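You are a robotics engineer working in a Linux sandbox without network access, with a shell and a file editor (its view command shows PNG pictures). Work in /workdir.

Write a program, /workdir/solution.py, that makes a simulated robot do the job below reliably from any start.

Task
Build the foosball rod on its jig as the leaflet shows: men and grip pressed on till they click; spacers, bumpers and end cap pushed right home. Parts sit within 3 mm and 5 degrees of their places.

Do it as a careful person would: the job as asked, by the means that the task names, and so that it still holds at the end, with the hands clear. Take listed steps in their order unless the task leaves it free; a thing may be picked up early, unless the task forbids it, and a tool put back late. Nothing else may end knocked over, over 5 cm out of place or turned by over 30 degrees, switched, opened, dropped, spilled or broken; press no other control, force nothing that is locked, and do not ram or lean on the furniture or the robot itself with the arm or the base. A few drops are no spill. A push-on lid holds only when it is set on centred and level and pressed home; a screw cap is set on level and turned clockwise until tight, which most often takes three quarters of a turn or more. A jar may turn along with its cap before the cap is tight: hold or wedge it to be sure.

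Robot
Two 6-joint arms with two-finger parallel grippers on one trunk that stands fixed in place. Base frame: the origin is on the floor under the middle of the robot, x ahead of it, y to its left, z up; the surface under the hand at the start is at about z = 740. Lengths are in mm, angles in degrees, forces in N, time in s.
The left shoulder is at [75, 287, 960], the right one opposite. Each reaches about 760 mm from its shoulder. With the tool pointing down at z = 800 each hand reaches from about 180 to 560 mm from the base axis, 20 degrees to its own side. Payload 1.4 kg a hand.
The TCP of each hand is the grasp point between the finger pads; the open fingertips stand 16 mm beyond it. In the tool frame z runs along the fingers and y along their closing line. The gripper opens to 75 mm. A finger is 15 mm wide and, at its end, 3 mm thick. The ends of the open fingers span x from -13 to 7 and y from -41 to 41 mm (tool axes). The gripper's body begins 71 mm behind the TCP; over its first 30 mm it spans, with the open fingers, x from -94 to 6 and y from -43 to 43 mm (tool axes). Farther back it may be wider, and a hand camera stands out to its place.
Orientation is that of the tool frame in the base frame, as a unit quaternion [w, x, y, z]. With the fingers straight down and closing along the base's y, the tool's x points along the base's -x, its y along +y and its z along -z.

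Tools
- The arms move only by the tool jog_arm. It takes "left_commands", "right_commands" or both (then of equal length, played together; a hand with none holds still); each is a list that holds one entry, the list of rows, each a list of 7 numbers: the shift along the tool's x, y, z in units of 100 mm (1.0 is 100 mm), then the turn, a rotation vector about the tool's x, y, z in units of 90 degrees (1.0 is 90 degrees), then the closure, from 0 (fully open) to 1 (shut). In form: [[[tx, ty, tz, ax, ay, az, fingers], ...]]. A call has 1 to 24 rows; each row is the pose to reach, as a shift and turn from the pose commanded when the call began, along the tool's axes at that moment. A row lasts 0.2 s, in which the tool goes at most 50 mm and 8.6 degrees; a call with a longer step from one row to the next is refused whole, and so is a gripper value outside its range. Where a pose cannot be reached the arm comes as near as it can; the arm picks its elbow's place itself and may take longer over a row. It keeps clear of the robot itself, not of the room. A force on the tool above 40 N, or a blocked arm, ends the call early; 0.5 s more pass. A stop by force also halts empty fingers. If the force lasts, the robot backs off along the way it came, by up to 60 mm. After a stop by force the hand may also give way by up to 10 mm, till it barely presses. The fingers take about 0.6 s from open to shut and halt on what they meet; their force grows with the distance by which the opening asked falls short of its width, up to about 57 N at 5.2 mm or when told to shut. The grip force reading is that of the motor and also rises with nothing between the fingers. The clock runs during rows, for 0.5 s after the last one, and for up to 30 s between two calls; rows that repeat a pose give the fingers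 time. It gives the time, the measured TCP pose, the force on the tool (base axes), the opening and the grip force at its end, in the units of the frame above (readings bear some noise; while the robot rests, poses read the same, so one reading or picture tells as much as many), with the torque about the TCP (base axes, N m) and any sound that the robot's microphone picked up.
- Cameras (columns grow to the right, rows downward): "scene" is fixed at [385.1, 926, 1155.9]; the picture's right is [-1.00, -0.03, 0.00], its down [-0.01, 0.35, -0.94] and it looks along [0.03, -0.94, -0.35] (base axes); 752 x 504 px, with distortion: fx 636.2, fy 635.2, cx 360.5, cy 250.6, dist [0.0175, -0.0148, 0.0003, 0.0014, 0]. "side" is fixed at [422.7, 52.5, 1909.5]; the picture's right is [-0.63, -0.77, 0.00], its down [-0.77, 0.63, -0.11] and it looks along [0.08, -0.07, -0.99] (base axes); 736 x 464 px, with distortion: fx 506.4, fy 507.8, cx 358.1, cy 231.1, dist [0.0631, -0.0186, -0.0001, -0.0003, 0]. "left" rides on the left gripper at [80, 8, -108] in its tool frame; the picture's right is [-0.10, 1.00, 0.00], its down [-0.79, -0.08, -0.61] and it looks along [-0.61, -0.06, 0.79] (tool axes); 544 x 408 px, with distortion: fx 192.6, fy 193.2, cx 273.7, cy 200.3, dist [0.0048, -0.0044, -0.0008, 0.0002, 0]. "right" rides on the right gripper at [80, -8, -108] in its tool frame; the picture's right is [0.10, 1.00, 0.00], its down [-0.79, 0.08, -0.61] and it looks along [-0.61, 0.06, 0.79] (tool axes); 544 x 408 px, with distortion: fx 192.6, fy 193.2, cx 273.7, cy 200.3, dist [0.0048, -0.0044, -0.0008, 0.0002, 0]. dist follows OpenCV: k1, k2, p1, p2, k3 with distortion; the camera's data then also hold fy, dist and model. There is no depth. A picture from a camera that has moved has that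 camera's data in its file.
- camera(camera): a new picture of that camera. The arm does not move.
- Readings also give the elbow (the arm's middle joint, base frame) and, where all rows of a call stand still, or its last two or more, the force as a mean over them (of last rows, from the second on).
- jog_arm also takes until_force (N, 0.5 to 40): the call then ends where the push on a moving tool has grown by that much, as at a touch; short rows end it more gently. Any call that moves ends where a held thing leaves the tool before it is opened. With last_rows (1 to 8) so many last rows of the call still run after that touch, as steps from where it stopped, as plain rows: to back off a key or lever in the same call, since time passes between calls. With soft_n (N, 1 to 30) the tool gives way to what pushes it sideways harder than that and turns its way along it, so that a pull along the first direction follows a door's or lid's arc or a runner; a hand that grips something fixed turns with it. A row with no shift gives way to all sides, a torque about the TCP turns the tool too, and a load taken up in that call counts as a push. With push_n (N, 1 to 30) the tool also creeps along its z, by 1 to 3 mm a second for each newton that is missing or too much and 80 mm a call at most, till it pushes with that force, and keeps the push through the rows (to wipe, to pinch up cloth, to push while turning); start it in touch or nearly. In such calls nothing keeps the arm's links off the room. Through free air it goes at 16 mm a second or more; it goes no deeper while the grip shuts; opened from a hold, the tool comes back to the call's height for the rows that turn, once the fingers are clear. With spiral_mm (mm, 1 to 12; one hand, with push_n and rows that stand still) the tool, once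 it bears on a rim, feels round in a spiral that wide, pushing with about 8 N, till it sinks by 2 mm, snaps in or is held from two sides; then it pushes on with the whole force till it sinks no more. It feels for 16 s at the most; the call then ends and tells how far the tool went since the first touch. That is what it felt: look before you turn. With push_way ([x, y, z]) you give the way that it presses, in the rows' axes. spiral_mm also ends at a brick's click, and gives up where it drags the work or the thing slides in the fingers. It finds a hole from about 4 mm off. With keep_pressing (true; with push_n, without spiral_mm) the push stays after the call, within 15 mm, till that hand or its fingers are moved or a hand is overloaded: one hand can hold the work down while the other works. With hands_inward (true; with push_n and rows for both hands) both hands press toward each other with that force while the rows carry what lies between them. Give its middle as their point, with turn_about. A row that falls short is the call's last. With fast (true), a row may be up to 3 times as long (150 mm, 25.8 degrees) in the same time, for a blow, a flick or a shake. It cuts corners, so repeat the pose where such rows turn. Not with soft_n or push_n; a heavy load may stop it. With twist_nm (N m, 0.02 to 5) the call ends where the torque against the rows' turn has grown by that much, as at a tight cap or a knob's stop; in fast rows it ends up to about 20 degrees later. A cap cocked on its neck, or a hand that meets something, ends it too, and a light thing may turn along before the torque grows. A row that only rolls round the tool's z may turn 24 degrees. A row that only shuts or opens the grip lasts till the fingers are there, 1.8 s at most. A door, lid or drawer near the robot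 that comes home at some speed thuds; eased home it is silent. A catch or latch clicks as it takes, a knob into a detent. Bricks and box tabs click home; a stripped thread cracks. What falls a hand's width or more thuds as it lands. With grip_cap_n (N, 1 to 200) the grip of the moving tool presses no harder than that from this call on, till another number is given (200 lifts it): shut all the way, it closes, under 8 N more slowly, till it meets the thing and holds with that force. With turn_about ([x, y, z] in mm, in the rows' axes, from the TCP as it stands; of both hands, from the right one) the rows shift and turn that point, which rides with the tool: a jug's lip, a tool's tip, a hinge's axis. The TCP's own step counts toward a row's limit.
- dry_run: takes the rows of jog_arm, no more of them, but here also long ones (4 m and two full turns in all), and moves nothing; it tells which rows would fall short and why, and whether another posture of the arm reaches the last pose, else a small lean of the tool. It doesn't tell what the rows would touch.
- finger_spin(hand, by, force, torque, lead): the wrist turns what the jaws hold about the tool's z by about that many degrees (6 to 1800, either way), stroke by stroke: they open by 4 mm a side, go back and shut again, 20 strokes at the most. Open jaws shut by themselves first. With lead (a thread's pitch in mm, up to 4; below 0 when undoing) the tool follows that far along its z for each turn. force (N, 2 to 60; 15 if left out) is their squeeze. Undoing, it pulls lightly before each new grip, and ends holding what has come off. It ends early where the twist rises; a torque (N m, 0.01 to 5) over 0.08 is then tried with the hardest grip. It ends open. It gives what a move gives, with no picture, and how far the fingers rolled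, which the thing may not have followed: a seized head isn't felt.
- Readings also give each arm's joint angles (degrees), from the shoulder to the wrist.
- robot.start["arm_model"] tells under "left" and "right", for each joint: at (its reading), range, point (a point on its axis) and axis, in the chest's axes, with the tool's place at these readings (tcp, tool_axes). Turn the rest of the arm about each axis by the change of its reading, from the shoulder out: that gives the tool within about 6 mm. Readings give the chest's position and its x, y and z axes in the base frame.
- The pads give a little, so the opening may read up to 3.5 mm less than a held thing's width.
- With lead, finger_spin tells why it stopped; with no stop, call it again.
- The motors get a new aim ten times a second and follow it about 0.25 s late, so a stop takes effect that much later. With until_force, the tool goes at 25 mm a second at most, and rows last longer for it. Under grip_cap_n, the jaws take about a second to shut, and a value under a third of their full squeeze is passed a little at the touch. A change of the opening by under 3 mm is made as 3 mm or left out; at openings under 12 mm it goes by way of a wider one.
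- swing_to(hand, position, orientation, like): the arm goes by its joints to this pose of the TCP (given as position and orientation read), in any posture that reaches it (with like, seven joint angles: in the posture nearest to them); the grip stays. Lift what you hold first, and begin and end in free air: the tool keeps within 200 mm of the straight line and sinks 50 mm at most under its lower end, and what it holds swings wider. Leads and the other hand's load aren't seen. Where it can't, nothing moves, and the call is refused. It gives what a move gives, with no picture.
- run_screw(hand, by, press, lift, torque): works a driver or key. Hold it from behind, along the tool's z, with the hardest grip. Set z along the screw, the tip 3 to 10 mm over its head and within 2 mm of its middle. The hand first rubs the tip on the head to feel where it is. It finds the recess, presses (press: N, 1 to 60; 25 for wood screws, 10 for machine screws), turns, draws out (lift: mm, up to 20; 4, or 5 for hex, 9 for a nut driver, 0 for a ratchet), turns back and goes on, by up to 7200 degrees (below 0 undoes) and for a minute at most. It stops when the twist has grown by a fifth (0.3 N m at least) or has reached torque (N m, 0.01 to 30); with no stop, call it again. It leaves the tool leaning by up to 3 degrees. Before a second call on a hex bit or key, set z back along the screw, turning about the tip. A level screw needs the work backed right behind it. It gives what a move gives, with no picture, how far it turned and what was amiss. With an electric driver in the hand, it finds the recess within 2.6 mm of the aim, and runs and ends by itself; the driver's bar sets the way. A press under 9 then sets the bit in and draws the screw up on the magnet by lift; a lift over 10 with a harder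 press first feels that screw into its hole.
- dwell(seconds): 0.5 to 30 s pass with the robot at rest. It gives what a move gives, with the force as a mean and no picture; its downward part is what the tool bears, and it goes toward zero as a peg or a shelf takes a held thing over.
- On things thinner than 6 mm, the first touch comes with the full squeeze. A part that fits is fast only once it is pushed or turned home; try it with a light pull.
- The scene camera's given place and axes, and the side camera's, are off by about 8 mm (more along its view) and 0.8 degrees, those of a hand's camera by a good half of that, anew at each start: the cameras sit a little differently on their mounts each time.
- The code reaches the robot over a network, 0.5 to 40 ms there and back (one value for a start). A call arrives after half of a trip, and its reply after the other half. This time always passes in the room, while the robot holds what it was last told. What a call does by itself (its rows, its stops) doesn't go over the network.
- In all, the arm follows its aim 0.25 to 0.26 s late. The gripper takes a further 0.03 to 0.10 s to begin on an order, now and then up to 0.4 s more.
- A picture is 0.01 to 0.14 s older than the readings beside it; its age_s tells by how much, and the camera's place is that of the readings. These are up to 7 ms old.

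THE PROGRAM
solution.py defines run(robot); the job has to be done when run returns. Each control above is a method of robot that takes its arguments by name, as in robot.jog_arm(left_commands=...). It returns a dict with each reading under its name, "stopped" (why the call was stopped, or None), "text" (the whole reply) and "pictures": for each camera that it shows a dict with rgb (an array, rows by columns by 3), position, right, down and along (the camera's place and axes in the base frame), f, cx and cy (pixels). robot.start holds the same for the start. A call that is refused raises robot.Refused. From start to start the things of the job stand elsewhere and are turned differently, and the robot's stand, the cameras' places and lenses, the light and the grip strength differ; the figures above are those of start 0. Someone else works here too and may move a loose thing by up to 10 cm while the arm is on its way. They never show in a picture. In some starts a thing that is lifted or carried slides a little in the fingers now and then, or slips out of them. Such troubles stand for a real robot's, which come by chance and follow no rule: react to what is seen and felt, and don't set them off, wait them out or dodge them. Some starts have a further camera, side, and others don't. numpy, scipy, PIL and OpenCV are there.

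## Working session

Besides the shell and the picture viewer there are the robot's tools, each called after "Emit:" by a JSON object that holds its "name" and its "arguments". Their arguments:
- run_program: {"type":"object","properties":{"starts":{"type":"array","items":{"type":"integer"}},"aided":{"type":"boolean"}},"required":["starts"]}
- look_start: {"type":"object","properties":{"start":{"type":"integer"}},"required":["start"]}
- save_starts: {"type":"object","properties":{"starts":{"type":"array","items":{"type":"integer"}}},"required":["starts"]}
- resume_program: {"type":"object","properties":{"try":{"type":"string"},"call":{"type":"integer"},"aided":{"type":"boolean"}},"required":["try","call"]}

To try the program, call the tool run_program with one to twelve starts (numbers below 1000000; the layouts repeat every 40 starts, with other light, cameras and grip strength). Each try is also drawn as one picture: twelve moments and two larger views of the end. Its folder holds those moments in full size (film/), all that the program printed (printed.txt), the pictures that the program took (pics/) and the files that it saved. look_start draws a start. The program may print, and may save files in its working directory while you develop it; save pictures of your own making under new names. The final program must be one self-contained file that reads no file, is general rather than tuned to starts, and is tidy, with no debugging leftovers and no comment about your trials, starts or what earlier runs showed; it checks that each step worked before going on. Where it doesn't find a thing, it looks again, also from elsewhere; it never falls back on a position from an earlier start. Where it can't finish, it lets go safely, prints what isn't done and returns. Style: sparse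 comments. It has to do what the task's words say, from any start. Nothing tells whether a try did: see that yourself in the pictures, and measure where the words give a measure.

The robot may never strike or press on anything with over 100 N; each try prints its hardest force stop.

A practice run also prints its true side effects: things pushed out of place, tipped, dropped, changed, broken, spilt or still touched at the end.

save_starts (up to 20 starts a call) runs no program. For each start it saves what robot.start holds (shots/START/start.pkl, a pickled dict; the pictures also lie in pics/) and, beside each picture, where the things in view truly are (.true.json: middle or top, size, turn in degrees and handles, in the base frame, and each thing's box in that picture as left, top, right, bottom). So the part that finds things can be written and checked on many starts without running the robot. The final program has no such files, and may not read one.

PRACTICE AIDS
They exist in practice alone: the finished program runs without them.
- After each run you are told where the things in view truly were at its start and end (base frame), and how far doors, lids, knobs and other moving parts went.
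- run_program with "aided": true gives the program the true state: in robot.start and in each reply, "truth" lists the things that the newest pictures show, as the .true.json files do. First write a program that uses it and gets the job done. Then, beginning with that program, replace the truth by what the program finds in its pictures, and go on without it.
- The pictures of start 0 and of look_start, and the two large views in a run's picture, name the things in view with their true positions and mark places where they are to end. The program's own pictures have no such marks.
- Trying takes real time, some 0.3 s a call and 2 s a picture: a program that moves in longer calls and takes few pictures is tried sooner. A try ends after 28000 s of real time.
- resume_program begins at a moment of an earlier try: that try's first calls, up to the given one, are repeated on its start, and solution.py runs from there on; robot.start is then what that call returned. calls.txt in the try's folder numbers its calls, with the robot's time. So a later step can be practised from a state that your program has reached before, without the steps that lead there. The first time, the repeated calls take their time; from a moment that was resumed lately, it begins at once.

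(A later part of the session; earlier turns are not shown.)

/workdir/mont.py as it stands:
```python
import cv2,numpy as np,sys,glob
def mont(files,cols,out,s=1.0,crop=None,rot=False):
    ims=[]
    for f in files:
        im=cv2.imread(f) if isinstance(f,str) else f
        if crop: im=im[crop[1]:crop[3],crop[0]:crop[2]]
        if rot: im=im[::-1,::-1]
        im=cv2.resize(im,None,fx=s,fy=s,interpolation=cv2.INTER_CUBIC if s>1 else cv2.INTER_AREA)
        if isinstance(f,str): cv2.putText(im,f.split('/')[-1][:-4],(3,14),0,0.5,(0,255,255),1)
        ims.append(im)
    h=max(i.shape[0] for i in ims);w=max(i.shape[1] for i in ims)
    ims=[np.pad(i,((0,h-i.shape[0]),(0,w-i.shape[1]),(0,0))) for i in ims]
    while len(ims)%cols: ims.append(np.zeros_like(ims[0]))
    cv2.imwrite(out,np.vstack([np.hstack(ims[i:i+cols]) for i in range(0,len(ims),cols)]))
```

```bash
cd /workdir; cat src/g_job.py
```

```text
# ---------------------------------------------------------------- seeing, moving and handling

SLIP = spread((3, 0.5, 4), (1, 10, 1))
NAMES = {"plain": "plain shell", "striped": "striped shell", "spacer": "spacer", "bumper": "bumper", "cap": "end cap", "grip": "grip"}
SQUEEZE = {"spacer": 30, "bumper": 12, "cap": 12, "grip": 25}


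class Cell:
    """The two arms, what is known of the things, and the skills that all steps share."""

    def __init__(self, robot):
        self.robot, self.arms = robot, [Arm(robot, name) for name in SIDE]
        self.things, self.rod = [], Thing("rod", ROD_REST)
        self.setbacks, self.checked, self.rng = 0, False, np.random.default_rng(0)

    @property
    def laden(self):
        """Whether the rod's shape stands for the men and all else on it, as it does while they are out of place."""
        return self.rod.shape is not ROD

    @property
    def leeway(self):
        """Grows with setbacks, so that a picture that is read a little wrongly doesn't hold up the job for good."""
        return min(self.setbacks, 6)

    def loose(self, kind=None):
        return [t for t in self.things if not t.fitted and kind in (None, t.kind)]

    def bodies(self, but=()):
        things, held = self.loose() if self.laden else self.things, [arm.held for arm in self.arms]
        return [(JIG, np.eye(4)), *(t.body for t in [self.rod, *things] if t not in but and t not in held)]

    def relief(self, *but):
        return Relief(self.bodies(but))

    def picks(self, arm, thing):
        """The cost of each grasp on the thing, shuffled a little after setbacks so that others get a turn."""
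        G, neighbours = GRASPS[thing.kind], [t for t in self.loose() if t is not thing and norm(t.middle - thing.middle) < 130]
        tools, whim = thing.pose @ G.tools, self.rng.random(len(G.costs)) * 0.25 * min(self.setbacks, 4)
        cost = access(arm, tools, self.relief(thing), G.openings) + G.costs + whim
        caught = sum((bycatch(tools, G.openings, t) for t in neighbours), 0 * whim)
        return cost + caught - caught[np.isfinite(cost)].min(initial=6)

    # -------- seeing

    def held_shape(self, arm):
        thing = arm.held
        if thing.kind in TUBES and thing.shape.material[0] == BLACK and abs(arm.taken[1, 2]) < 0.7:
            return tube_shape(*TUBES[thing.kind], squash=min(1, arm.width / 2 / thing.shape.radius))
        return thing.shape

    def check_hold(self, arm, view, wide):
        """Sees how the held thing sits: near where it was taken, or else within the wide prior."""
        thing, shape, jig = arm.held, self.held_shape(arm), [(JIG, inv(arm.tool))]
        narrow = spread((0.5, 0.2, 1.3), (0.3, 2, 0.3)) if thing.kind in TUBES else spread((1.2, 0.5, 1.2), (1, 3, 1))
        view.pose, view.hand = arm.mount, hand_bodies(np.eye(4), arm.width)

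        def trial(M, cov, doubt, seek=True, share=1):
            fit = Fit([view], [(shape, M)], PIVOT, cov * share, jig, most=500, seek=seek)
            return fit.score - doubt * (1 + share * fit.surprise ** 2 / 5), fit, M

        trials = [trial(arm.taken, narrow, 0, False), trial(arm.in_hand, narrow, 0.02, False), trial(arm.taken, narrow, 0.03)]
        if wide is not None or max(t[0] for t in trials) < 0.3:
            trials += [trial(arm.in_hand, SLIP if wide is None else wide, 0.09, share=share) for share in (0.25, 1)]
        _, fit, M = max(trials, key=lambda t: t[0])
        print(f"    in hand {[t[1] for t in trials].index(fit)} {fit.score:.2f} {fit.count} {fit.x.round(1)}", *(f"{t[1].score:.2f}" for t in trials))  #D
        thing.score = fit.score
        if fit.score > 0.3:
            arm.in_hand = fit.move @ M
            if fit is not trials[0][1] or fit.surprise > 2.5:
                arm.taken = arm.in_hand

    def look(self, arm, wide=None):
        """Takes a picture, and from it how the held thing sits and where the hand is."""
        view = arm.view()
        if arm.held and arm.held is not self.rod:
            self.still_held(arm)
            self.check_hold(arm, view, wide)
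        loose = self.loose() + [self.rod] * (self.rod.pose is not ROD_REST and not self.rod.fitted)
        arm.locate(view, arm.q, arm.width, self.bodies(loose), [t.body for t in loose if t is not arm.held])
        if arm.held and arm.held is not self.rod:
            arm.held.pose = arm.tool @ arm.in_hand
        return view

    def backwardness(self, arm, view):
        """How much better the held cap or grip suits the view with its chamfered, closed end leading."""
        shape, M = self.held_shape(arm), arm.held.pose
        ahead, back = (Fit([view], [(shape, P)], place(M), spread(1, 2), most=500).score for P in (M, M @ rx(180)))
        print(f"    backward {back - ahead:.2f}")  #D
        return back - ahead

    def still_held(self, arm):
        if arm.held and arm.width < 0.6 * arm.span:
            thing, arm.held = arm.held, None
            self.lose(thing, "slipped out of the hand")

    def lose(self, thing, why):
        self.things.remove(thing)
        raise Trouble(f"the {NAMES[thing.kind]} {why}")

    def refind(self, thing, view, slack):
        fit = best_fit([view], [thing.body], thing.middle, slack, self.bodies([thing]))
        print(f"    refind {fit.score:.2f} {fit.count} {fit.x.round(1)}")  #D
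        if fit.count < 12:
            return
        if fit.score < 0.24:
            self.lose(thing, "isn't where it was expected")
        thing.pose = fit.move @ thing.pose
        if thing.kind in TUBES and thing.pose[2, 3] < 38:
            thing.pose = at_rest(thing.kind, thing.pose)

    def survey(self):
        """Finds the jig, how each arm errs, and the loose parts."""
        jig = find_jig(View(self.robot.start["pictures"]["scene"]))
        print("jig", place(jig).round())  #D
        views = []
        for arm in self.arms:
            arm.base = inv(jig)
            arm.stay()
        for arm in self.arms:
            shots = []
            for y, opening in ((110, 75), (290, 30), (440, 55)):
                self.travel(arm, viewpoint(arm, np.array([-105, y * arm.s, 0]), 320, self.relief()), opening)
                shots.append((arm.view(), arm.q, arm.width))
                arm.find_fingers(shots[-1][0], arm.width)
            print("mount", gap(arm.mount, arm.told_mount).round(1))  #D
            arm.lock_on(shots, self.bodies())
            views += [shot[0] for shot in shots]
        self.list_parts(views)

    def missing(self):
        kinds = ["plain", "striped"] * 5 + ["spacer", "bumper"] * 2 + ["cap", "grip"]
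        for thing in self.things:
            if thing.kind in kinds:
                kinds.remove(thing.kind)
        return kinds

    def views_of(self, arm, point, distance, yaws=(0, -30, 30)):
        """A picture of that place, or none if the camera can't get there."""
        M = viewpoint(arm, np.array(point, float), distance, self.relief(), yaws)
        if M is None:
            return []
        self.travel(arm, M, 75)
        return [self.look(arm)]

    def list_parts(self, views, lenient=False):
        """Keeps the things that the views show in their places and finds the rest, the doubtful ones from near by."""
        for thing in self.loose() if self.rod.fitted or self.laden else self.things[:]:
            best = best_views(views, carry(thing.pose, thing.shape.hull))
            fit = Fit(best, [thing.body], thing.middle, spread(1, 1), self.bodies([thing]), most=200, seek=False)
            if fit.score < 0.35:
                print(f"   gone {thing.kind} {place(thing.pose).round()} {fit.score:.2f}")  #D
                self.things.remove(thing)
        for arm in self.arms if self.rod.fitted else []:
            kind = next((kind for kind in ("spacer", "bumper", ENDS[arm.name]) if not self.is_on(kind, arm)), None)
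            if kind in self.missing():
                near = [view for y in (300, 420) for view in self.views_of(arm, (0, y * arm.s, AXIS), 170)]
                self.things += filter(None, [find_threaded(kind, arm.s, near, self.bodies())])
        doubtful = [t for t in self.add_missing(views, lenient) if t.kind in TUBES or t.score < 0.53 or not t.flat]
        spots = np.array([t.middle for t in doubtful])
        while len(spots):
            near = norm(spots - spots[0], axis=1) < 105
            point, spots = spots[near].mean(0), spots[~near]
            for yaw in (-80, 0, 80):
                views += self.views_of(self.arms[int(point[1] < 0)], point, 190, np.array([1, 0.6]) * yaw * np.sign(point[1]))
        if doubtful:
            self.things = [t for t in self.things if t not in doubtful]
            self.add_missing(views, lenient)
        print("missing", self.missing())  #D

    def add_missing(self, views, lenient):
        count = len(self.things)
        self.things += find_shells(self.missing(), views, self.bodies())
        self.things += find_tubes(self.missing(), views, self.bodies(), lenient)
        return self.things[count:]

    def is_on(self, kind, arm):
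        return any(t.kind == kind and t.fitted and t.threaded(arm.s) for t in self.things)

    def take_stock(self):
        """Looks over the loose parts anew, and from more places while some are missing."""
        views = []
        for k, (x, distance, ys) in enumerate([(-105, 320, (110, 290, 440)), (20, 260, (80, 260, 430)), (-150, 220, (70, 230, 390, 520))]):
            for arm, y in itertools.product(self.arms, ys):
                views += self.views_of(arm, (x, y * arm.s, 0), distance)
            self.list_parts(views, lenient=k == 2)
            if not self.missing():
                return

    # -------- moving

    def park(self, arm):
        home = arm.base @ pose([270, 390 * arm.s, 960], DOWN)
        if norm(place(home) - place(arm.goal)) > 30:
            arm.trim = np.zeros(6)
            arm.follow(route(arm, home, self.relief()))

    def travel(self, arm, M, opening=None):
        for other in self.arms:
            if other is not arm and arm.s * (M[1, 3] - other.goal[1, 3]) < 330:
                self.park(other)
        path = route(arm, M, self.relief())
        if opening is not None:
            arm.opening = opening
        arm.trim = np.zeros(6)
        if arm.follow(path)["stopped"]:
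            self.still_held(arm)
            raise Trouble("the hand was stopped on its way")
        print("    travel", gap(arm.tool, M).round(1))  #D
        # A miss in free air tells how far the robot's commanded pose has strayed from the one kept here.
        share = 1 if norm(gap(arm.tool, M) * [1, 1, 1, 3, 3, 3]) > 9 else 0.3
        arm.aim = links(joints(arm.aim, arm.s)[0] + (arm.q - arm.asked) * share, arm.s)[-1]

    def take(self, arm, thing, grasp, opening):
        """Comes down on the thing, watching it, and shuts the jaws."""
        slack = spread((3, 3, 1), 6) if thing.kind in TUBES else spread((3, 3, 0.7), (1, 1, 3)) if thing.flat else spread((3, 3, 2), 3)
        if thing.kind in TUBES and thing.threaded(arm.s):
            slack = spread((0.3, 3, 0.3), 0.3)
        elif thing.kind == "grip" and norm((place(thing.pose) - CRADLES["grip"])[::2]) < 3:
            slack = spread((0.7, 3, 0.5), 1)
        tool = thing.pose @ grasp
        up = upward(tool)
        self.travel(arm, shifted(tool @ pose([0, 0, -25]), up * 35), opening)
        self.refind(thing, self.look(arm), slack)
        arm.slide(shifted(thing.pose @ grasp, up * 18), 20)
        self.refind(thing, self.look(arm), slack / 2)
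        tool = thing.pose @ grasp
        settle({arm: shifted(tool, up * 18)}, (1.2, 1.2, 4), 2)
        arm.slide(tool, 6)
        settle({arm: tool}, (1.5, 2, 1.5), 2)
        arm.shut(SQUEEZE.get(thing.kind, 200))
        print("    gripped", arm.width, 0, gap(arm.tool, tool).round(1))  #D
        if arm.width < 6:
            self.lose(thing, "wasn't between the jaws")
        arm.held, arm.source, arm.trim, M = thing, tool, np.zeros(6), inv(arm.tool) @ thing.pose
        if thing.kind in ("spacer", "bumper") and arm.width < 2 * thing.shape.half + 1:
            M = pose(place(M), rx(90))
        arm.in_hand = arm.taken = arm.grasped = as_gripped(thing.kind, M)

    def pick(self, arm, thing, grasp, opening):
        self.take(arm, thing, grasp, opening)
        arm.slide(shifted(arm.goal, EZ * 30))
        if thing.kind in TUBES:
            self.look(arm, spread((2, 1, 2), (2, 6, 2)))
            return
        skew = angle(np.abs(grasp[1:3, 1]).max(), abs(grasp[0, 1]))
        self.look(arm, spread((2 + skew / 10, 1 + skew / 20, 2), (2, 6, 2 + skew * 0.4)))
        if thing.score < 0.3:
            arm.slide(shifted(arm.goal, -EZ * 30), 6)
            self.lose(self.let_go(arm), "can't be made out in the hand")

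    def let_go(self, arm, force=None):
        """Opens the jaws, at rest or leaning on with a slight force, and draws the hand away."""
        thing = arm.held
        thing.pose = arm.tool @ arm.in_hand
        if force is None:
            arm.stay()
        arm.follow([arm.goal] * 2, ORIGIN if force is None else force)
        wide = 2 * thing.shape.radius if thing.kind in TUBES and abs(arm.in_hand[1, 2]) < 0.7 else arm.width
        arm.grip(wide + 9)
        arm.held, up = None, upward(arm.goal)
        arm.follow([*arm.way(shifted(arm.goal, up * 22), 7)[:-1], *[shifted(arm.goal @ pose([0, 0, -15]), up * 35)] * 2])
        return thing

    def put_down(self, arm, spot):
        self.travel(arm, shifted(spot @ inv(arm.in_hand), EZ * 20))
        self.look(arm, SLIP)
        if arm.held.kind in TUBES:
            settle({arm: shifted(spot @ inv(arm.in_hand), EZ * 12)}, (1.5, 1.5, 4), 2)
        arm.slide(shifted(spot @ inv(arm.in_hand), -EZ * 4), 6)
        thing, slack = self.let_go(arm), spread((3, 3, 1.5), (3, 3, 4))
        if thing.kind not in TUBES:
            thing.pose, slack = laid_flat(thing.kind, thing.pose), spread((4, 4, 0.7), (1, 1, 5))
        aslant = thing.kind not in TUBES and spot[2, 2] < cos(10)
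        for view in self.views_of(arm, thing.middle, 200) if aslant else [self.look(arm)]:
            self.refind(thing, view, slack * (1 + 3 * aslant))
```

```bash
cd /workdir; cat dev/pic.py; cat dev/env2.py; grep -n "pic 5[6-9]\|pic 6[0-3]\|checkpoint 5\|checkpoint 6" runs/038_start192/log.txt | cut -c1-160 | head -80; ls runs/038_start192; cat runs/038_start192/printed.txt | tail -30
```

```text
# usage: pic.py scale x0,y0,x1,y1 run:pic[,pic..] ...
exec(open('/workdir/dev/env2.py').read())
s=float(sys.argv[1]); x0,y0,x1,y1=map(int,sys.argv[2].split(',')); ims=[]
for a in sys.argv[3:]:
    name,ks=a.split(':'); log=load_run(name)
    first=open(f'/workdir/runs/{name}/log.txt').readline()
    off=int(first.split()[2]) if first.startswith('== checkpoint') else 0
    for k in map(int,ks.split(',')):
        while log[k-off][0]!='camera': k+=1
        _,kw,r=log[k-off]; im=r['pictures'][kw['camera']]['rgb'][y0:y1,x0:x1,::-1].astype(float)
        im=cv2.resize((255*(im/255)**0.7).astype(np.uint8),None,fx=s,fy=s,interpolation=cv2.INTER_CUBIC)
        cv2.putText(im,f'{name[9:]}:{k}',(3,14),0,0.5,(0,255,255),1); ims.append(im)
mont(ims,max(1,min(len(ims),int(1620//ims[0].shape[1]))),'/workdir/v/a.png')
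import glob as _g
for _f in sorted(_g.glob('/workdir/src/[a-y]_*.py')):
    exec(compile(open(_f).read(),_f,'exec'))
import pickle,json,glob,time,sys,os
sys.path.insert(0,'/workdir')
from mont import mont
np.set_printoptions(precision=2,suppress=True,linewidth=170)
def overlay(view,bodies,others=(),s=2,crop=None,most=4000,spacing=1.5,gain=1):
    im=cv2.resize(np.ascontiguousarray(np.clip(view.rgb[...,::-1]*float(gain),0,255).astype(np.uint8)),None,fx=s,fy=s,interpolation=cv2.INTER_CUBIC)
    if bodies:
        e=Edges(view,bodies,others,spacing=spacing,most=most)
        for (u,v),sd in zip(e.uv,e.sides):
            x,y=int(round((u+.5)*s-.5)),int(round((v+.5)*s-.5))
            im[y:y+1+(s>2.5),x:x+1+(s>2.5)]=(255,255,0) if sd.max()<=1 else (0,255,0)
    if crop: im=im[int(crop[1]*s):int(crop[3]*s),int(crop[0]*s):int(crop[2]*s)]
    return im
def truth(start):
    out={}
    for f in glob.glob(f'/workdir/shots/{start%40}/pics/*.true.json'):
        for t in json.load(open(f))['things']: out[(t['name'],tuple(t['centre']))]=t
    return list(out.values())
def jig_truth(start):
    rod=[t for t in truth(start) if 'spare' in t['name']][0]['centre']
    return np.array([rod[0]-84,rod[1],740])
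def shot(n): return pickle.load(open(f'/workdir/shots/{n}/start.pkl','rb'))
def load_log(run):
    out=[]
    with open(glob.glob(f'/workdir/runs/{run}*/log.pkl')[0],'rb') as f:
        while True:
            try: out.append(pickle.load(f))
            except EOFError: return out
class Replay:
    """Feeds recorded replies; motion calls skip to the last motion before the next picture."""
    class Refused(Exception): pass
    def __init__(self,log,at=0): self.log,self.n,self.start=log,at,log[0][2]
    def camera(self,camera):
        self.n+=1
        while self.log[self.n][0]!='camera': self.n+=1
        return self.log[self.n][2]
    def jog_arm(self,**k):
        if self.log[self.n+1][0]!='camera': self.n+=1
        m=self.n
        while self.log[m][0]=='camera': m-=1
        return self.log[m][2]
def checkpoint(*a): pass
def tube_errors(things,n):
    out=[]
    for t in things:
        if t.kind in ('spacer','bumper','cap'):
            u=min((u for u in truth(n) if t.kind in u['name']),key=lambda u:norm(u['centre']-jig_truth(n)-place(t.pose)))
            out.append(f"{t.kind[0]}{(place(t.pose)+jig_truth(n)-u['centre']).round()} {np.degrees(np.arccos(abs(t.pose[2,2]))):.0f}/{min(u['tilt'],180-u['tilt'])}")
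    return ' '.join(out)
import pickle as _pk
class _U(_pk.Unpickler):
    def persistent_load(self, k): return None if k == 'robot' else globals()[k[1:]] if k[0] == 'C' else SHAPES[k]
    def find_class(self,m,n): return globals()[n] if n in ('Job','Arm','Thing','View','Relief') else super().find_class(m,n)
def restore(run,n): return _U(open(glob.glob(f'/workdir/runs/{run}*/cp{n}.pkl')[0],'rb')).load()
def load_run(name):
    out=[]
    with open(f'/workdir/runs/{name}/log.pkl','rb') as f:
        while True:
            try: out.append(pickle.load(f))
            except EOFError: return out
def restore_run(name,n): return _U(open(f'/workdir/runs/{name}/cp{n}.pkl','rb')).load()
def view_at(log,job,k):
    """posed view of call k, using the arm model in job"""
    name,kw,r=log[k]; arm=[a for a in job.arms if a.name==kw['camera']][0]
    v=View(r['pictures'][arm.name]); q=joints(v.pose@inv(arm.told_mount),arm.s)[0]
    m=k
    while log[m][0]=='camera' : m-=1
    arm.pose_view(v,q,log[m][2][arm.name+'_gripper_width']); return v
def views018(n):
    name=f'018_start{n}'; log=load_run(name)
    job=restore_run(name,13); far=[view_at(log,job,k) for k in (3,5,7,9,11,13)]
    near=[view_at(log,restore_run(name,k),k) for k in (15,17,19,21,23,25)]
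    return job,far,near
S018=(2,4,8,19,21,27,29,36)
180:== checkpoint 55 t=111.9 cpu=38
183:    [pic 57]    look left 0.53 900 [-0.3 -0.5 -0.9 -0.  -0.  -0. ] sd [0.49 0.42 0.37]
185:    [pic 59]    look left 0.55 900 [0.7 1.6 0.4 0.  0.1 0.3] sd [0.43 0.36 0.25]
657:== checkpoint 509 t=754.9 cpu=87
721:    [pic 568]    look left 0.58 900 [-1.1  0.2  0.4  0.  -0.   0.1] sd [0.15 0.14 0.15]
724:== checkpoint 568 t=839.9 cpu=90
727:    [pic 570]    travel [-0.   0.2 -1.3  0.2 -0.  -0.3]
728:    [pic 572]    look right 0.48 622 [-0.3 -0.3 -1.  -0.1  0.  -0.2] sd [0.19 0.29 0.58]
731:== checkpoint 572 t=846.1 cpu=90
733:    [pic 580]    look left 0.49 900 [-0.2 -1.1 -0.4  0.1  0.  -0.1] sd [0.39 0.49 0.41]
735:    [pic 582]    look left 0.58 900 [-0.5 -0.9  0.1  0.   0.  -0.1] sd [0.44 0.35 0.47]
737:    [pic 584]    look left 0.58 900 [-0.1  0.3 -0.4 -0.1  0.  -0.1] sd [0.46 0.36 0.6 ]
739:    [pic 586]    look right 0.52 900 [-0.1 -1.3 -0.1 -0.   0.  -0.1] sd [0.41 0.45 0.35]
741:    [pic 588]    look right 0.50 900 [-0.1 -0.5 -0.1  0.1  0.  -0. ] sd [0.42 0.39 0.53]
743:    [pic 590]    look right 0.54 900 [ 0.2 -0.3  0.3  0.1 -0.  -0. ] sd [0.45 0.39 0.67]
745:    [pic 592]    look right 0.46 900 [ 0.5  0.7 -0.3  0.1 -0.   0.1] sd [0.24 0.15 0.22]
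747:    [pic 594]    look right 0.48 887 [ 0.4 -0.  -0.1 -0.1  0.1 -0.1] sd [0.46 0.35 0.29]
754:    [pic 596]    look left 0.53 900 [ 0.5 -0.8  0.1  0.1 -0.   0. ] sd [0.19 0.2  0.15]
756:    [pic 598]    look left 0.54 900 [ 0.   0.6  0.2 -0.   0.   0. ] sd [0.27 0.17 0.28]
758:    [pic 600]    look left 0.56 896 [-0.   0.7  0.1  0.1  0.1 -0.1] sd [0.28 0.28 0.34]
760:    [pic 602]    look right 0.50 900 [ 0.6 -0.6  0.1  0.   0.   0. ] sd [0.2  0.2  0.15]
762:    [pic 604]    look right 0.52 900 [ 0.6 -0.  -0.6  0.1 -0.   0.1] sd [0.28 0.19 0.29]
764:    [pic 606]    look right 0.52 900 [ 0.5 -0.1  0.2 -0.   0.1  0. ] sd [0.39 0.37 0.39]
766:    [pic 608]    look right 0.46 900 [ 0.2  0.6 -0.7  0.1 -0.1  0. ] sd [0.24 0.15 0.21]
768:    [pic 610]    look right 0.48 886 [ 0.2 -0.2  0.  -0.1  0.1 -0. ] sd [0.46 0.35 0.3 ]
775:    [pic 612]    look left 0.50 900 [ 0.1 -0.8 -0.1 -0.   0.  -0. ] sd [0.33 0.42 0.37]
777:    [pic 614]    look left 0.54 900 [ 0.5  0.9 -0.2 -0.1  0.2  0. ] sd [0.21 0.28 0.28]
779:    [pic 616]    look left 0.59 899 [-0.7 -0.4  0.8  0.  -0.  -0.1] sd [0.22 0.24 0.39]
781:    [pic 618]    look left 0.58 900 [ 0.3  0.1 -0.8 -0.1  0.  -0. ] sd [0.29 0.32 0.59]
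783:    [pic 620]    look right 0.49 767 [-0.1 -0.4  0.3 -0.  -0.   0. ] sd [0.31 0.34 0.33]
785:    [pic 622]    look right 0.51 900 [-0.2 -0.5 -0.2  0.2  0.1 -0. ] sd [0.21 0.3  0.29]
787:    [pic 624]    look right 0.54 900 [ 0.1  0.4  0.3  0.1 -0.  -0.1] sd [0.23 0.24 0.48]
789:    [pic 626]    look right 0.53 900 [ 0.3  0.2 -0.3  0.1  0.1 -0.1] sd [0.37 0.39 0.58]
791:    [pic 628]    look right 0.46 900 [ 0.4 -0.6 -0.8  0.1 -0.  -0. ] sd [0.24 0.14 0.21]
793:    [pic 630]    look right 0.49 887 [ 0.3  0.1  0.2 -0.1  0.1 -0.1] sd [0.46 0.35 0.29]
800:== checkpoint 630 t=932.2 cpu=102
802:    [pic 638]    look left 0.55 702 [-0.  -0.5  0.1 -0.   0.1 -0.1] sd [0.16 0.12 0.11]
874:== checkpoint 694 t=1031.7 cpu=115
calls.txt
cp1014.pkl
cp1078.pkl
cp1120.pkl
cp117.pkl
cp136.pkl
cp158.pkl
cp177.pkl
cp197.pkl
cp215.pkl
cp233.pkl
cp273.pkl
cp29.pkl
cp304.pkl
cp331.pkl
cp358.pkl
cp380.pkl
cp412.pkl
cp454.pkl
cp509.pkl
cp55.pkl
cp568.pkl
cp572.pkl
cp630.pkl
cp694.pkl
cp758.pkl
cp79.pkl
cp822.pkl
cp886.pkl
cp950.pkl
cp96.pkl
film
film.png
log.pkl
log.txt
pics
printed.txt
solution.py
Trouble with the right bumper: the bumper isn't where it was expected.
Trouble with the right bumper: a bumper wasn't found.
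Trouble with the right bumper: a bumper wasn't found.
Trouble with the right bumper: a bumper wasn't found.
Trouble with the right bumper: a bumper wasn't found.
Trouble with the right bumper: a bumper wasn't found.
Trouble with the right bumper: a bumper wasn't found.
Trouble with the right bumper: a bumper wasn't found.
Trouble with the right bumper: a bumper wasn't found.
Trouble with the right bumper: the hand doesn't get where it should.
Not done: the right bumper, the left end cap, the right grip, the last check
== end 1120 t=1691.1 cpu=191
```

```bash
cd /workdir; cat src/f_find.py
```

```text
# ---------------------------------------------------------------- finding things

WOOD_COLOUR = np.array([1, 0.81, 0.6], np.float32)


class Thing:
    def __init__(self, kind, M):
        self.kind, self.shape, self.pose = kind, SHAPES[kind], M
        self.fitted, self.score = False, 0.0

    @property
    def body(self):
        return self.shape, self.pose

    @property
    def middle(self):
        return carry(self.pose, MIDDLES.get(self.kind, ORIGIN))

    @property
    def flat(self):
        """Whether a shell lies on the table, the right way up."""
        return self.middle[2] < 9.5 and self.pose[2, 2] > cos(4)

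    def threaded(self, s):
        """Whether a tube is on that side of the fitted rod."""
        x, y, z = place(self.pose)
        return np.hypot(x, z - AXIS) < 5 and 250 < s * y < ROD_END + self.shape.half


def find_jig(view):
    """The jig's pose in the base frame."""
    bodies = [(JIG, np.eye(4)), (ROD, ROD_REST)]
    trials = grid(np.arange(-60, 61, 6), np.arange(-72, 73, 8), (-16, 0, 16), (-2.4, -0.8, 0.8, 2.4))
    found = []
    for x, y in grid((480, 600, 720), (-130, 20, 170)):
        edges = Edges(view, [(s, pose([x, y, 740]) @ M) for s, M in bodies], most=300)
        if len(edges.uv) > 100:
            poses = pose(trials[:, :3] + [x, y, 740], rz(trials[:, 3]))
            score = view.lined_up(view.project(carry(poses, edges.points - [x, y, 740])), edges.across).mean(1)
            found.append((score.max(), poses[score.argmax()]))
    fits = [(Fit([view], [(s, J @ M) for s, M in bodies], place(J), spread((10, 10, 8), (0.8, 0.8, 1)), most=500), J)
            for _, J in sorted(found, key=lambda f: -f[0])[:4]]
    fit, J = max(fits, key=lambda f: f[0].score)
    return fit.move @ J


def colours(view):
    """How red, white and black each pixel is, from 0 to 1, against the colour of the wood."""
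    if not hasattr(view, "masks"):
        uv = view.project(grid(np.arange(-210, 70, 8), np.arange(-560, 561, 8), [0]))
        u, v = uv[view.inside(uv)].astype(int).T
        rgb = cv2.GaussianBlur(view.rgb.astype(np.float32), (0, 0), 0.6)
        wood = rgb[v, u][view.free[v, u] > 0]
        wood = np.median(wood if len(wood) > 20 else rgb.reshape(-1, 3), 0)
        r, g, b = np.moveaxis(rgb / wood * WOOD_COLOUR, 2, 0)
        # Differences between the channels aren't changed by sheen.
        tan, red, light = (r - b) / 0.4, (r - 1.8 * g + 0.8 * b) / (r - 0.5 * g + 0.1), (r + g + b) / WOOD_COLOUR.sum()
        woody = ((tan > 0.5) & (red < 0.15)).astype(np.float32)
        tan, light = (c * (cv2.blur(woody, (61, 61)) + 0.02) / (cv2.blur(c * woody, (61, 61)) + 0.02) for c in (tan, light))
        view.masks = {RED: np.clip((red - 0.08) / 0.14, 0, 1) * np.clip((r - g - 0.08) / 0.08, 0, 1),
                      WHITE: np.clip((0.6 - tan / np.maximum(light, 1)) / 0.25, 0, 1) * np.clip((light - 0.8) / 0.2, 0, 1),
                      BLACK: np.clip((0.46 - tan) / 0.24, 0, 1) * np.clip((0.95 - light) / 0.2, 0, 1)}
    return view.masks


def evidence(view, material, others):
    """For each pixel, 1 where it has that colour, -1 where it hasn't and 0 where that tells nothing."""
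    mask = colours(view)[material]
    table = np.zeros(mask.shape, np.uint8)
    rim = np.r_[grid(np.linspace(TABLE_EDGE, 150, 30), (-595, 595), [0]), grid((TABLE_EDGE, 150), np.linspace(-595, 595, 60), [0])]
    cv2.fillConvexPoly(table, cv2.convexHull(view.project(rim).astype(np.int32)), 1)
    alike = [(shape, M) for shape, M in others if material in shape.material or shape is ROD
             or (material == WHITE and shape is SHAPES["striped"])]
    telling = view.free * table * (1 - cv2.dilate(view.outline(alike), np.ones((2, 2))))
    if material == WHITE:
        size = int(30 * view.f[0] / view.eye[2])
        glare = cv2.blur(mask * telling, (2 * size,) * 2) / (cv2.blur(telling, (2 * size,) * 2) + 0.1) > 0.33
        telling = telling * (1 - cv2.dilate(glare.astype(np.uint8), np.ones((size, size))))
    return (2 * mask - 1) * telling


def best_views(views, points, count=2):
    """The views that show most of the points, and largest."""
    def worth(view):
        uv = view.project(points)
        return (view.inside(uv) * view.sample(view.free, uv)).mean() ** 2 / norm(view.eye - points.mean(0))
    return sorted(views, key=worth, reverse=True)[:count]


def plan_form(yaw):
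    """A shell's outline about its middle, on a 2.5 mm grid."""
    form = np.zeros((57, 57), np.uint8)
    for part in SHAPES["plain"].parts:
        corners = carry(rz(yaw), part - MIDDLES["plain"])[:, :2] / 2.5 + 28
        cv2.fillConvexPoly(form, cv2.convexHull(np.round(corners * 8).astype(np.int32)), 1, shift=3)
    return form.astype(np.float32)


FORMS = [plan_form(yaw) for yaw in range(0, 360, 6)]


def shell_matches(views, others, z):
    """Where a shell's outline at height z covers red that the bodies don't account for: match, middle and yaw, best first."""
    xs, ys = np.arange(-300, 170, 2.5), np.arange(-680, 680, 2.5)
    points = np.stack([*np.meshgrid(xs, ys), np.full((len(ys), len(xs)), z)], -1)
    total, weight = 0, 1e-4
    for view in views:
        sign = evidence(view, RED, others)
        sign = np.maximum(sign, np.minimum(2 * colours(view)[WHITE] - 1, cv2.dilate(sign, np.ones((9, 9)))) * (sign != 0))
        uv, far = view.project(points), norm(points - view.eye, axis=-1)
        value = view.sample(sign, uv) * view.inside(uv) * (view.eye[2] / far) ** 4 * (300 / far) ** 2
        total, weight = total + np.maximum(value, 0), weight + np.abs(value)
    red = (total / weight).astype(np.float32)
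    scores = np.array([cv2.filter2D(red, -1, (1.6 * f - 0.6 * cv2.dilate(f, np.ones((7, 7)))) / f.sum(), borderType=0) for f in FORMS])
    matches = []
    while scores.max() > 0.3 and len(matches) < 12:
        k, j, i = np.unravel_index(scores.argmax(), scores.shape)
        matches.append((scores.max(), points[j, i], 6 * k))
        rows = slice(max(j - 60, 0), j + 60)
        taken = np.zeros_like(red)
        taken[j, i] = 1
        taken = cv2.filter2D(taken[rows], -1, FORMS[k][::-1, ::-1].copy(), borderType=0)
        for form, score in zip(FORMS, scores):
            score[rows] -= 2 * cv2.filter2D(taken, -1, form / form.sum(), borderType=0)
    return matches


def match_shell(kinds, rolls, point, yaw, slack, views, others):
    """The shell, of those kinds and rolled by one of those angles, that best fits the views near a match."""
    best, options = best_views(views, point + box(-40, 40, -40, 40, 0, 1), 3 if len(rolls) > 1 else 2), []
    for kind, roll, end in itertools.product(sorted(set(kinds)), rolls, (0, 180)):
        thing = Thing(kind, pose(point, rz(yaw + end) @ rx(roll)) @ pose(-MIDDLES[kind]))
        fit = Fit(best, [thing.body], point, spread(*slack, rz(yaw)), others, most=200)
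        thing.pose = fit.move @ thing.pose
        sunk = max(-2.5 - carry(thing.pose, thing.shape.hull)[:, 2].min(), 0)
        thing.score = fit.score * min(fit.count / 120, 1) - 0.06 * (roll != 0) - 0.03 * sunk
        options.append(thing)
    print("   shell", point, yaw, *(f"{t.score:.2f}" for t in options))  #D
    return max(options, key=lambda t: t.score)


def find_shells(kinds, views, others):
    """Shells of the wanted kinds: first those that lie flat on the table, then any at other heights and slants."""
    kinds, found = [kind for kind in kinds if kind in MIDDLES], []

    def bodies():
        return [*others, *(t.body for t in found)]

    for _, point, yaw in shell_matches(views, others, 7) if kinds else []:
        thing = kinds and match_shell(kinds, [0], point, yaw, ((4, 4, 1), (1, 1, 4)), views, bodies())
        if thing and thing.score > 0.53:
            found.append(thing)
            kinds.remove(thing.kind)
    while kinds:
        matches = sorted((m for z in (7, 19, 34, 52) for m in shell_matches(views, bodies(), z)[:2]), key=lambda m: -m[0])
        options = [match_shell(kinds, (0, 180, 90, -90), point, yaw, ((5, 4, 5), (12, 9, 5)), views, bodies())
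                   for _, point, yaw in matches[:3]]
        thing = max(options, key=lambda t: t.score, default=None)
        if thing is None or thing.score < 0.33:
            break
        found.append(thing)
        kinds.remove(thing.kind)
    return found


def laid_flat(kind, M):
    """The pose in which a shell that is let go at M, with its lower end on the table, comes to lie."""
    end = np.array([FOOT if M[2, 0] > 0 else HEAD, 0, MIDDLES[kind][2]])
    return pose([*carry(M, end)[:2], 7], rz(angle(*M[:2, 0]))) @ pose(-end)


def along(centre, axis):
    """The pose of a tube with that middle and axis, its y level."""
    y = unit(np.cross(EZ + [1e-6, 0, 0], axis))
    return pose(centre, np.stack([np.cross(y, axis), y, axis], -1))


def ribbing(view, poses):
    """Square mm of a bumper, at each pose, on which the picture's lines run round its axis as its ribs and bore do."""
    rings = (12.8, -4.5, 0), (12.8, 0, 0), (12.8, 4.5, 0), (8.5, -10, -1), (8.5, 10, 1)
    points = np.vstack([circle(r, z, 16) for r, z, _ in rings])
    normals = np.vstack([circle(1 - abs(face), face, 16) for _, _, face in rings])
    uv, ahead = (view.project(carry(poses @ rz(a), points)) for a in (0, 2))
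    facing = (unit(carry(inv(poses), view.eye)[:, None] - points) * normals).sum(-1)
    return 18 * (np.clip(facing * 1.3 - 0.3, 0, 1) * view.lined_up(uv, unit(ahead - uv)[..., ::-1] * [1, -1])).sum(1)


def supports(bodies):
    """What a loose thing could rest on."""
    return Relief([(shape, M) for shape, M in bodies if shape is not ROD])


def match_tube(shape, views, signs, others, centre, scatter):
    """The pose near centre at which the tube's outline covers most of its colour and least else, and that area in square mm."""
    rng, size, samples = np.random.default_rng(0), np.hypot(shape.radius, shape.half), []
    highest = 2 - supports(others).clearance(centre[None] * [1, 1, 0], int(size + 2 * scatter))
    for view, sign in zip(views, signs):
        far = norm(view.eye - centre)
        across = unit(np.cross(view.eye - centre, [EX, np.cross(view.eye - centre, EX)]))
        disc = rng.permutation(grid(*[np.linspace(-1, 1, 34)] * 2))
        points = centre + disc[norm(disc, axis=1) < 1] @ across * (size + 2 * scatter)
        uv, rays = view.project(points), unit(points - view.eye)
        value = view.sample(sign, uv) * view.inside(uv) * (cast(others, view.eye, rays)[0] > far - 4)
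        samples.append((view.eye, rays[value != 0].astype(np.float32), value[value != 0] * ((size + 2 * scatter) * 2 / 33) ** 2))

    def score(trials):
        c, a = trials[:, :3].astype(np.float32), unit(trials[:, 3:]).astype(np.float32)
        lowest = c[:, 2] - shape.half * np.abs(a[:, 2]) - shape.radius * np.hypot(a[:, 0], a[:, 1])
        total = -10 * (lowest - lowest.clip(0, highest)) ** 2
        for eye, rays, value in samples:
            w = eye.astype(np.float32) - c
            s, slope = (w * a).sum(1, keepdims=True), a @ rays.T + 1e-7
            A, B, C = 1.00001 - slope ** 2, w @ rays.T - s * slope, (w * w).sum(1, keepdims=True) - s * s
            t0, t1 = (-shape.half - s) / slope, (shape.half - s) / slope
            nearest, first, last = (np.sqrt(np.abs((A * t + 2 * B) * t + C))
                                    for t in (np.clip(-B / A, np.minimum(t0, t1), np.maximum(t0, t1)), t0, t1))
            inside = np.minimum(shape.radius - nearest, np.maximum(first, last) - shape.bore + 9 * (not shape.bore))
            total = total + np.clip(inside * 0.7 + 0.5, 0, 1) @ value / len(samples)
        if shape is SHAPES["bumper"]:
            total = total + sum(ribbing(view, along(c, a)) for view in views) / len(views)
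        return total

    axes = unit(rng.standard_normal((400, 3)) * ([1, 1, 0.2] if shape.half > 20 else 1))
    trials = np.c_[centre + rng.standard_normal((400, 3)) * scatter * 0.6, axes]
    for k in range(7):
        best = trials[np.argsort(-score(trials))[:max(8, 30 - 5 * k)]]
        noise = rng.standard_normal((160, 6)) * np.r_[[scatter * 0.5] * 3, [3 / size] * 3] * 0.68 ** k
        trials = np.r_[best, best[rng.integers(len(best), size=160)] + noise]
        trials[:, 3:] = unit(trials[:, 3:])
    return along(best[0, :3], best[0, 3:]), float(score(best[:1])[0])


def at_rest(kind, M):
    """The pose of a loose tube, set level or upright where it nearly is, and down on what bears it."""
    shape, (x, y, z), axis = SHAPES[kind], place(M), M[:3, 2]
    # On the open table there is nothing to lean on.
    lean, height = (25, 8) if x > -90 and abs(y) > 330 else (8, 4)
    axis = unit(axis * ([1, 1, 0] if abs(axis[2]) < sin(lean - 1) else EZ if abs(axis[2]) > cos(lean + 2) else 1))
    floor = 3.3 * (-198 < x < -110 and 350 < abs(y) < 440)
    levels = np.array([floor + shape.half * abs(axis[2]) + shape.radius * norm(axis[:2]), CRADLES[kind][2], z + height])
    k = np.abs(levels - z).argmin()
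    a = np.cross(M[:3, 2], axis)
    return pose([x, y, levels[k] if k < 2 else z], turn(np.degrees(a)) @ M[:3, :3])


def mouth_first(shape, M, views, others):
    """The pose of a cap or grip, turned so that its z leaves the end that shows a dark bore."""
    vote = -(0.12 if M[2, 3] > 24 else 0.02) * np.sign(M[1, 3]) * M[1, 2]
    for end in (1, -1):
        total, weight = 0, 0.1
        for view in views:
            bore, rim = (carry(M, circle(r, end * shape.half, 12)) for r in (4.5, shape.radius / 2 + 4))
            facing, far = end * unit(view.eye - bore.mean(0)) @ M[:3, 2], norm(bore - view.eye, axis=1)
            if (facing > 0.2 and view.inside(view.project(rim)).all()
                    and (cast([*others, *view.hand], view.eye, unit(bore - view.eye))[0] > far).all()):
                dark, light = (np.percentile(view.sample(view.light, view.project(points)), 30) + 3 for points in (bore, rim))
                w = (facing * 300 / far[0]) ** 2
                total, weight = total + w * np.clip(0.87 - dark / light, -0.15, 0.3), weight + w
        vote += end * total / weight
        print(f"      end {end * M[:3, 2].round(1)} {total / weight:.2f} {weight:.1f}")  #D
    return M if vote > 0 else M @ rx(180)


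def explain(kinds, centre, views, others):
    """For each kind, how well such a tube near centre accounts for the views, and that tube."""
    best, options = best_views(views, centre + box(-20, 20, -20, 20, -10, 10), 3), {}
    signs = [evidence(view, SHAPES[kinds[0]].material[0], others) for view in best]
    for kind in set(kinds):
        shape = SHAPES[kind]
        M, area = match_tube(shape, best, signs, others, centre, 18 if kind == "grip" else 6)
        # The outline alone leaves a stubby tube's axis in doubt, so one near its cradle is also tried as that would hold it.
        cradle = np.array(CRADLES[kind]) * [1, np.sign(M[1, 3]), 1]
        trials = [M, along(cradle, EY)] if norm(place(M) - cradle) < 4 + shape.half / 4 else [M]
        trials = [P if shape.bore else mouth_first(shape, P, views, others) for P in trials]
        fits = [(Fit(best, [(shape, P)], place(P), spread(1.5, 5), others, most=300, seek=False), P) for P in trials]
        if len(fits) > 1 and norm(place(M) - cradle) + 10 * (abs(M[1, 2]) < 0.97) > 3: print("    cradled", kind, place(M).round(), M[:3, 2].round(2), *(f"{f.score:.2f}" for f, _ in fits))  #D
        fit, M = max(fits, key=lambda f: f[0].score)
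        options[kind] = area * (0.7 + fit.score / 2), Thing(kind, at_rest(kind, fit.move @ M))
        print(f"   tube {centre} {kind} {place(fit.move @ M).round()} {(fit.move @ M)[:3, 2].round(2)} area {area:.0f} fit {fit.score:.2f} {fit.count}")  #D
    return options


def most_coloured(points, views, material, size, others):
    """The point round which the views show most of a colour that the bodies don't account for, or None."""
    votes, weight = 0, 2e-4
    for view in views:
        uv, far = view.project(points), norm(points - view.eye, axis=1)
        w = view.inside(uv) * view.sample(view.free, uv) * (view.eye[2] / far) ** 2 * (200 / far) ** 2
        blurred = cv2.GaussianBlur(np.maximum(evidence(view, material, others), 0), (0, 0), size * view.f[0] / view.eye[2])
        votes, weight = votes + w * view.sample(blurred, uv), weight + w + 0.01
    return points[(votes / weight).argmax()] if (votes / weight).max() > 0.08 else None


def find_threaded(kind, s, views, others):
    """A tube of that kind on that side of the fitted rod, where its colour shows beside the steel; or None."""
    shape = SHAPES[kind]
    ys = np.arange(HOMES[kind] - shape.half - 3, ROD_END + 2 * shape.half)
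    points, total, weight = place(on_rod(s, ys, 0)), 0, 0.1
    for view in views:
        sign, sight = evidence(view, shape.material[0], others), points - view.eye
        for side in (1, -1):
            uv = view.project(points + side * unit(np.cross(sight, EY)) * (shape.radius / 2 + 4.5))
            value = view.sample(sign, uv) * view.inside(uv) * (150 / norm(sight, axis=1)) ** 2
            total, weight = total + value, weight + np.abs(value)
    profile = ndimage.gaussian_filter1d(ndimage.uniform_filter1d(total / weight, int(2 * shape.half), mode="constant"), 2)
    M = on_rod(s, ys[profile.argmax()], 0)
    fit = Fit(best_views(views, carry(M, shape.hull)), [(shape, M)], place(M), spread((0.3, 2, 0.3), 0.5), others, most=300)
    print(f"   threaded {kind} {s} {ys[profile.argmax()]} {profile.max():.2f} fit {fit.score:.2f} {fit.x[1]:.1f}")  #D
    return Thing(kind, fit.move @ M) if fit.score + profile.max() / 4 > 0.2 else None


def find_pins(views, M):
    """The shift along and the roll about its axis that put the pins of the rod at M on dark spots, and how well."""
    slides = np.arange(-40, 40.1, 0.5)
    slide, roll = grid(slides, np.arange(-90, 90, 3)).T
    poses, pins = M @ pose(np.outer(slide, EY)) @ ry(roll), grid([0], NESTS, (-8.7, 8.7))
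    points, total, weight = carry(poses, pins), 0, 0.5
    for view in views:
        sight, uv = view.eye - points, view.project(points)
        facing = (unit(sight) * poses[:, None, :3, 2]).sum(-1) * pins[:, 2] > -2
        w = facing * view.inside(uv, 10) * view.sample(view.free, uv) * np.minimum(170 / norm(sight, axis=-1), 1) ** 3
        beside = np.minimum(*(view.sample(view.bright, view.project(points + d * M[:3, 1])) for d in (-6, 6)))
        total, weight = total + (w * np.tanh((beside - view.sample(view.bright, uv)) / 0.4)).sum(1), weight + w.sum(1)
    score = ndimage.gaussian_filter((total / weight).reshape(len(slides), -1), 1.5, mode=("nearest", "wrap")).ravel()
    return slide[score.argmax()], roll[score.argmax()], score.max()


def find_tubes(kinds, views, others, lenient):
    """Rings, cap and grip of the wanted kinds, wherever their colour isn't accounted for by the other bodies."""
    def worth(blob):
        return max(area for area, _ in blob.values())

    def likeliest(blob):
        return max(blob.values(), key=lambda option: option[0])[1]

    found = []
    for group, size in ((["grip"], 16), (["spacer"], 5.5), (["bumper", "cap"], 5.5)):
        wanted, blobs, faint, bodies = [kind for kind in kinds if kind in group], [], [], [*others, *(t.body for t in found)]
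        points = grid(np.arange(-240, 140, 4), np.arange(-580, 581, 4), (12, 26, 44))
        points = points[supports(bodies).clearance(points[:, None], 16) < 24] if wanted else points
        for _ in range(len(wanted) + 2):
            known = bodies + [likeliest(blob).body for blob in blobs]
            centre = most_coloured(points, views, TUBES[group[0]][2], size, known) if len(blobs) < len(wanted) else None
            if centre is None:
                break
            blob = explain(wanted, centre, views, known)
            (blobs if worth(blob) > 22 * size else faint).append(blob)
            points = points[norm((points - centre)[:, :2], axis=1) > 12]
        if lenient and len(blobs) < len(wanted):
            blobs += [blob for blob in sorted(faint, key=worth)[-1:] if worth(blob) > 12 * size]
        for k in [*range(len(blobs))] * 2:
            centre, rest = place(likeliest(blobs[k]).pose), [likeliest(blob) for blob in blobs if blob is not blobs[k]]
            if any(norm(place(t.pose) - centre) < 45 for t in rest):
                blobs[k] = explain(wanted, centre, views, bodies + [t.body for t in rest])
        if blobs:
            table = np.array([[blob[kind][0] for kind in wanted] for blob in blobs])
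            found += [blobs[i][wanted[j]][1] for i, j in zip(*linear_sum_assignment(-table))]
    return found
```

```bash
cd /workdir; python3 dev/pic.py 1.45 0,0,544,408 038_start192:572,590,606,610,626,630; sed -n 731,800p runs/038_start192/log.txt | grep -v "look \|travel" | cut -c1-200
```

```text
== checkpoint 572 t=846.1 cpu=90
   threaded bumper -1 262.0 -0.53 fit 0.14 5.3
   tube [ -56. -512.   12.] bumper [ -58. -512.   11.] [ 0.6  -0.15  0.78] area -212 fit 0.44 239
   tube [ -68. -508.   12.] bumper [ -58. -513.   11.] [ 0.69 -0.11  0.72] area -204 fit 0.35 227
   tube [ -52. -524.   12.] bumper [ -55. -514.   13.] [-0.58  0.07 -0.81] area -226 fit 0.18 192
missing ['bumper']
   threaded bumper -1 262.0 -0.53 fit 0.30 4.4
   tube [ -56. -512.   12.] bumper [ -57. -513.   13.] [ 0.57 -0.23  0.79] area -138 fit 0.22 254
   tube [ -52. -524.   12.] bumper [ -58. -512.   12.] [ 0.69 -0.07  0.72] area -146 fit 0.41 225
   tube [ -68. -508.   12.] bumper [ -59. -511.   14.] [ 0.71 -0.04  0.71] area -130 fit 0.42 259
missing ['bumper']
   threaded bumper -1 262.0 -0.53 fit 0.11 5.1
   tube [ -56. -512.   12.] bumper [ -58. -513.   13.] [ 0.59 -0.12  0.8 ] area -248 fit 0.28 255
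   tube [ -52. -524.   12.] bumper [ -57. -513.   13.] [-0.51  0.23 -0.83] area -263 fit 0.21 330
   tube [ -68. -508.   12.] bumper [ -58. -513.   13.] [ 0.51 -0.14  0.85] area -231 fit 0.25 333
missing ['bumper']
Trouble with the right bumper: a bumper wasn't found.
== checkpoint 630 t=932.2 cpu=102
```

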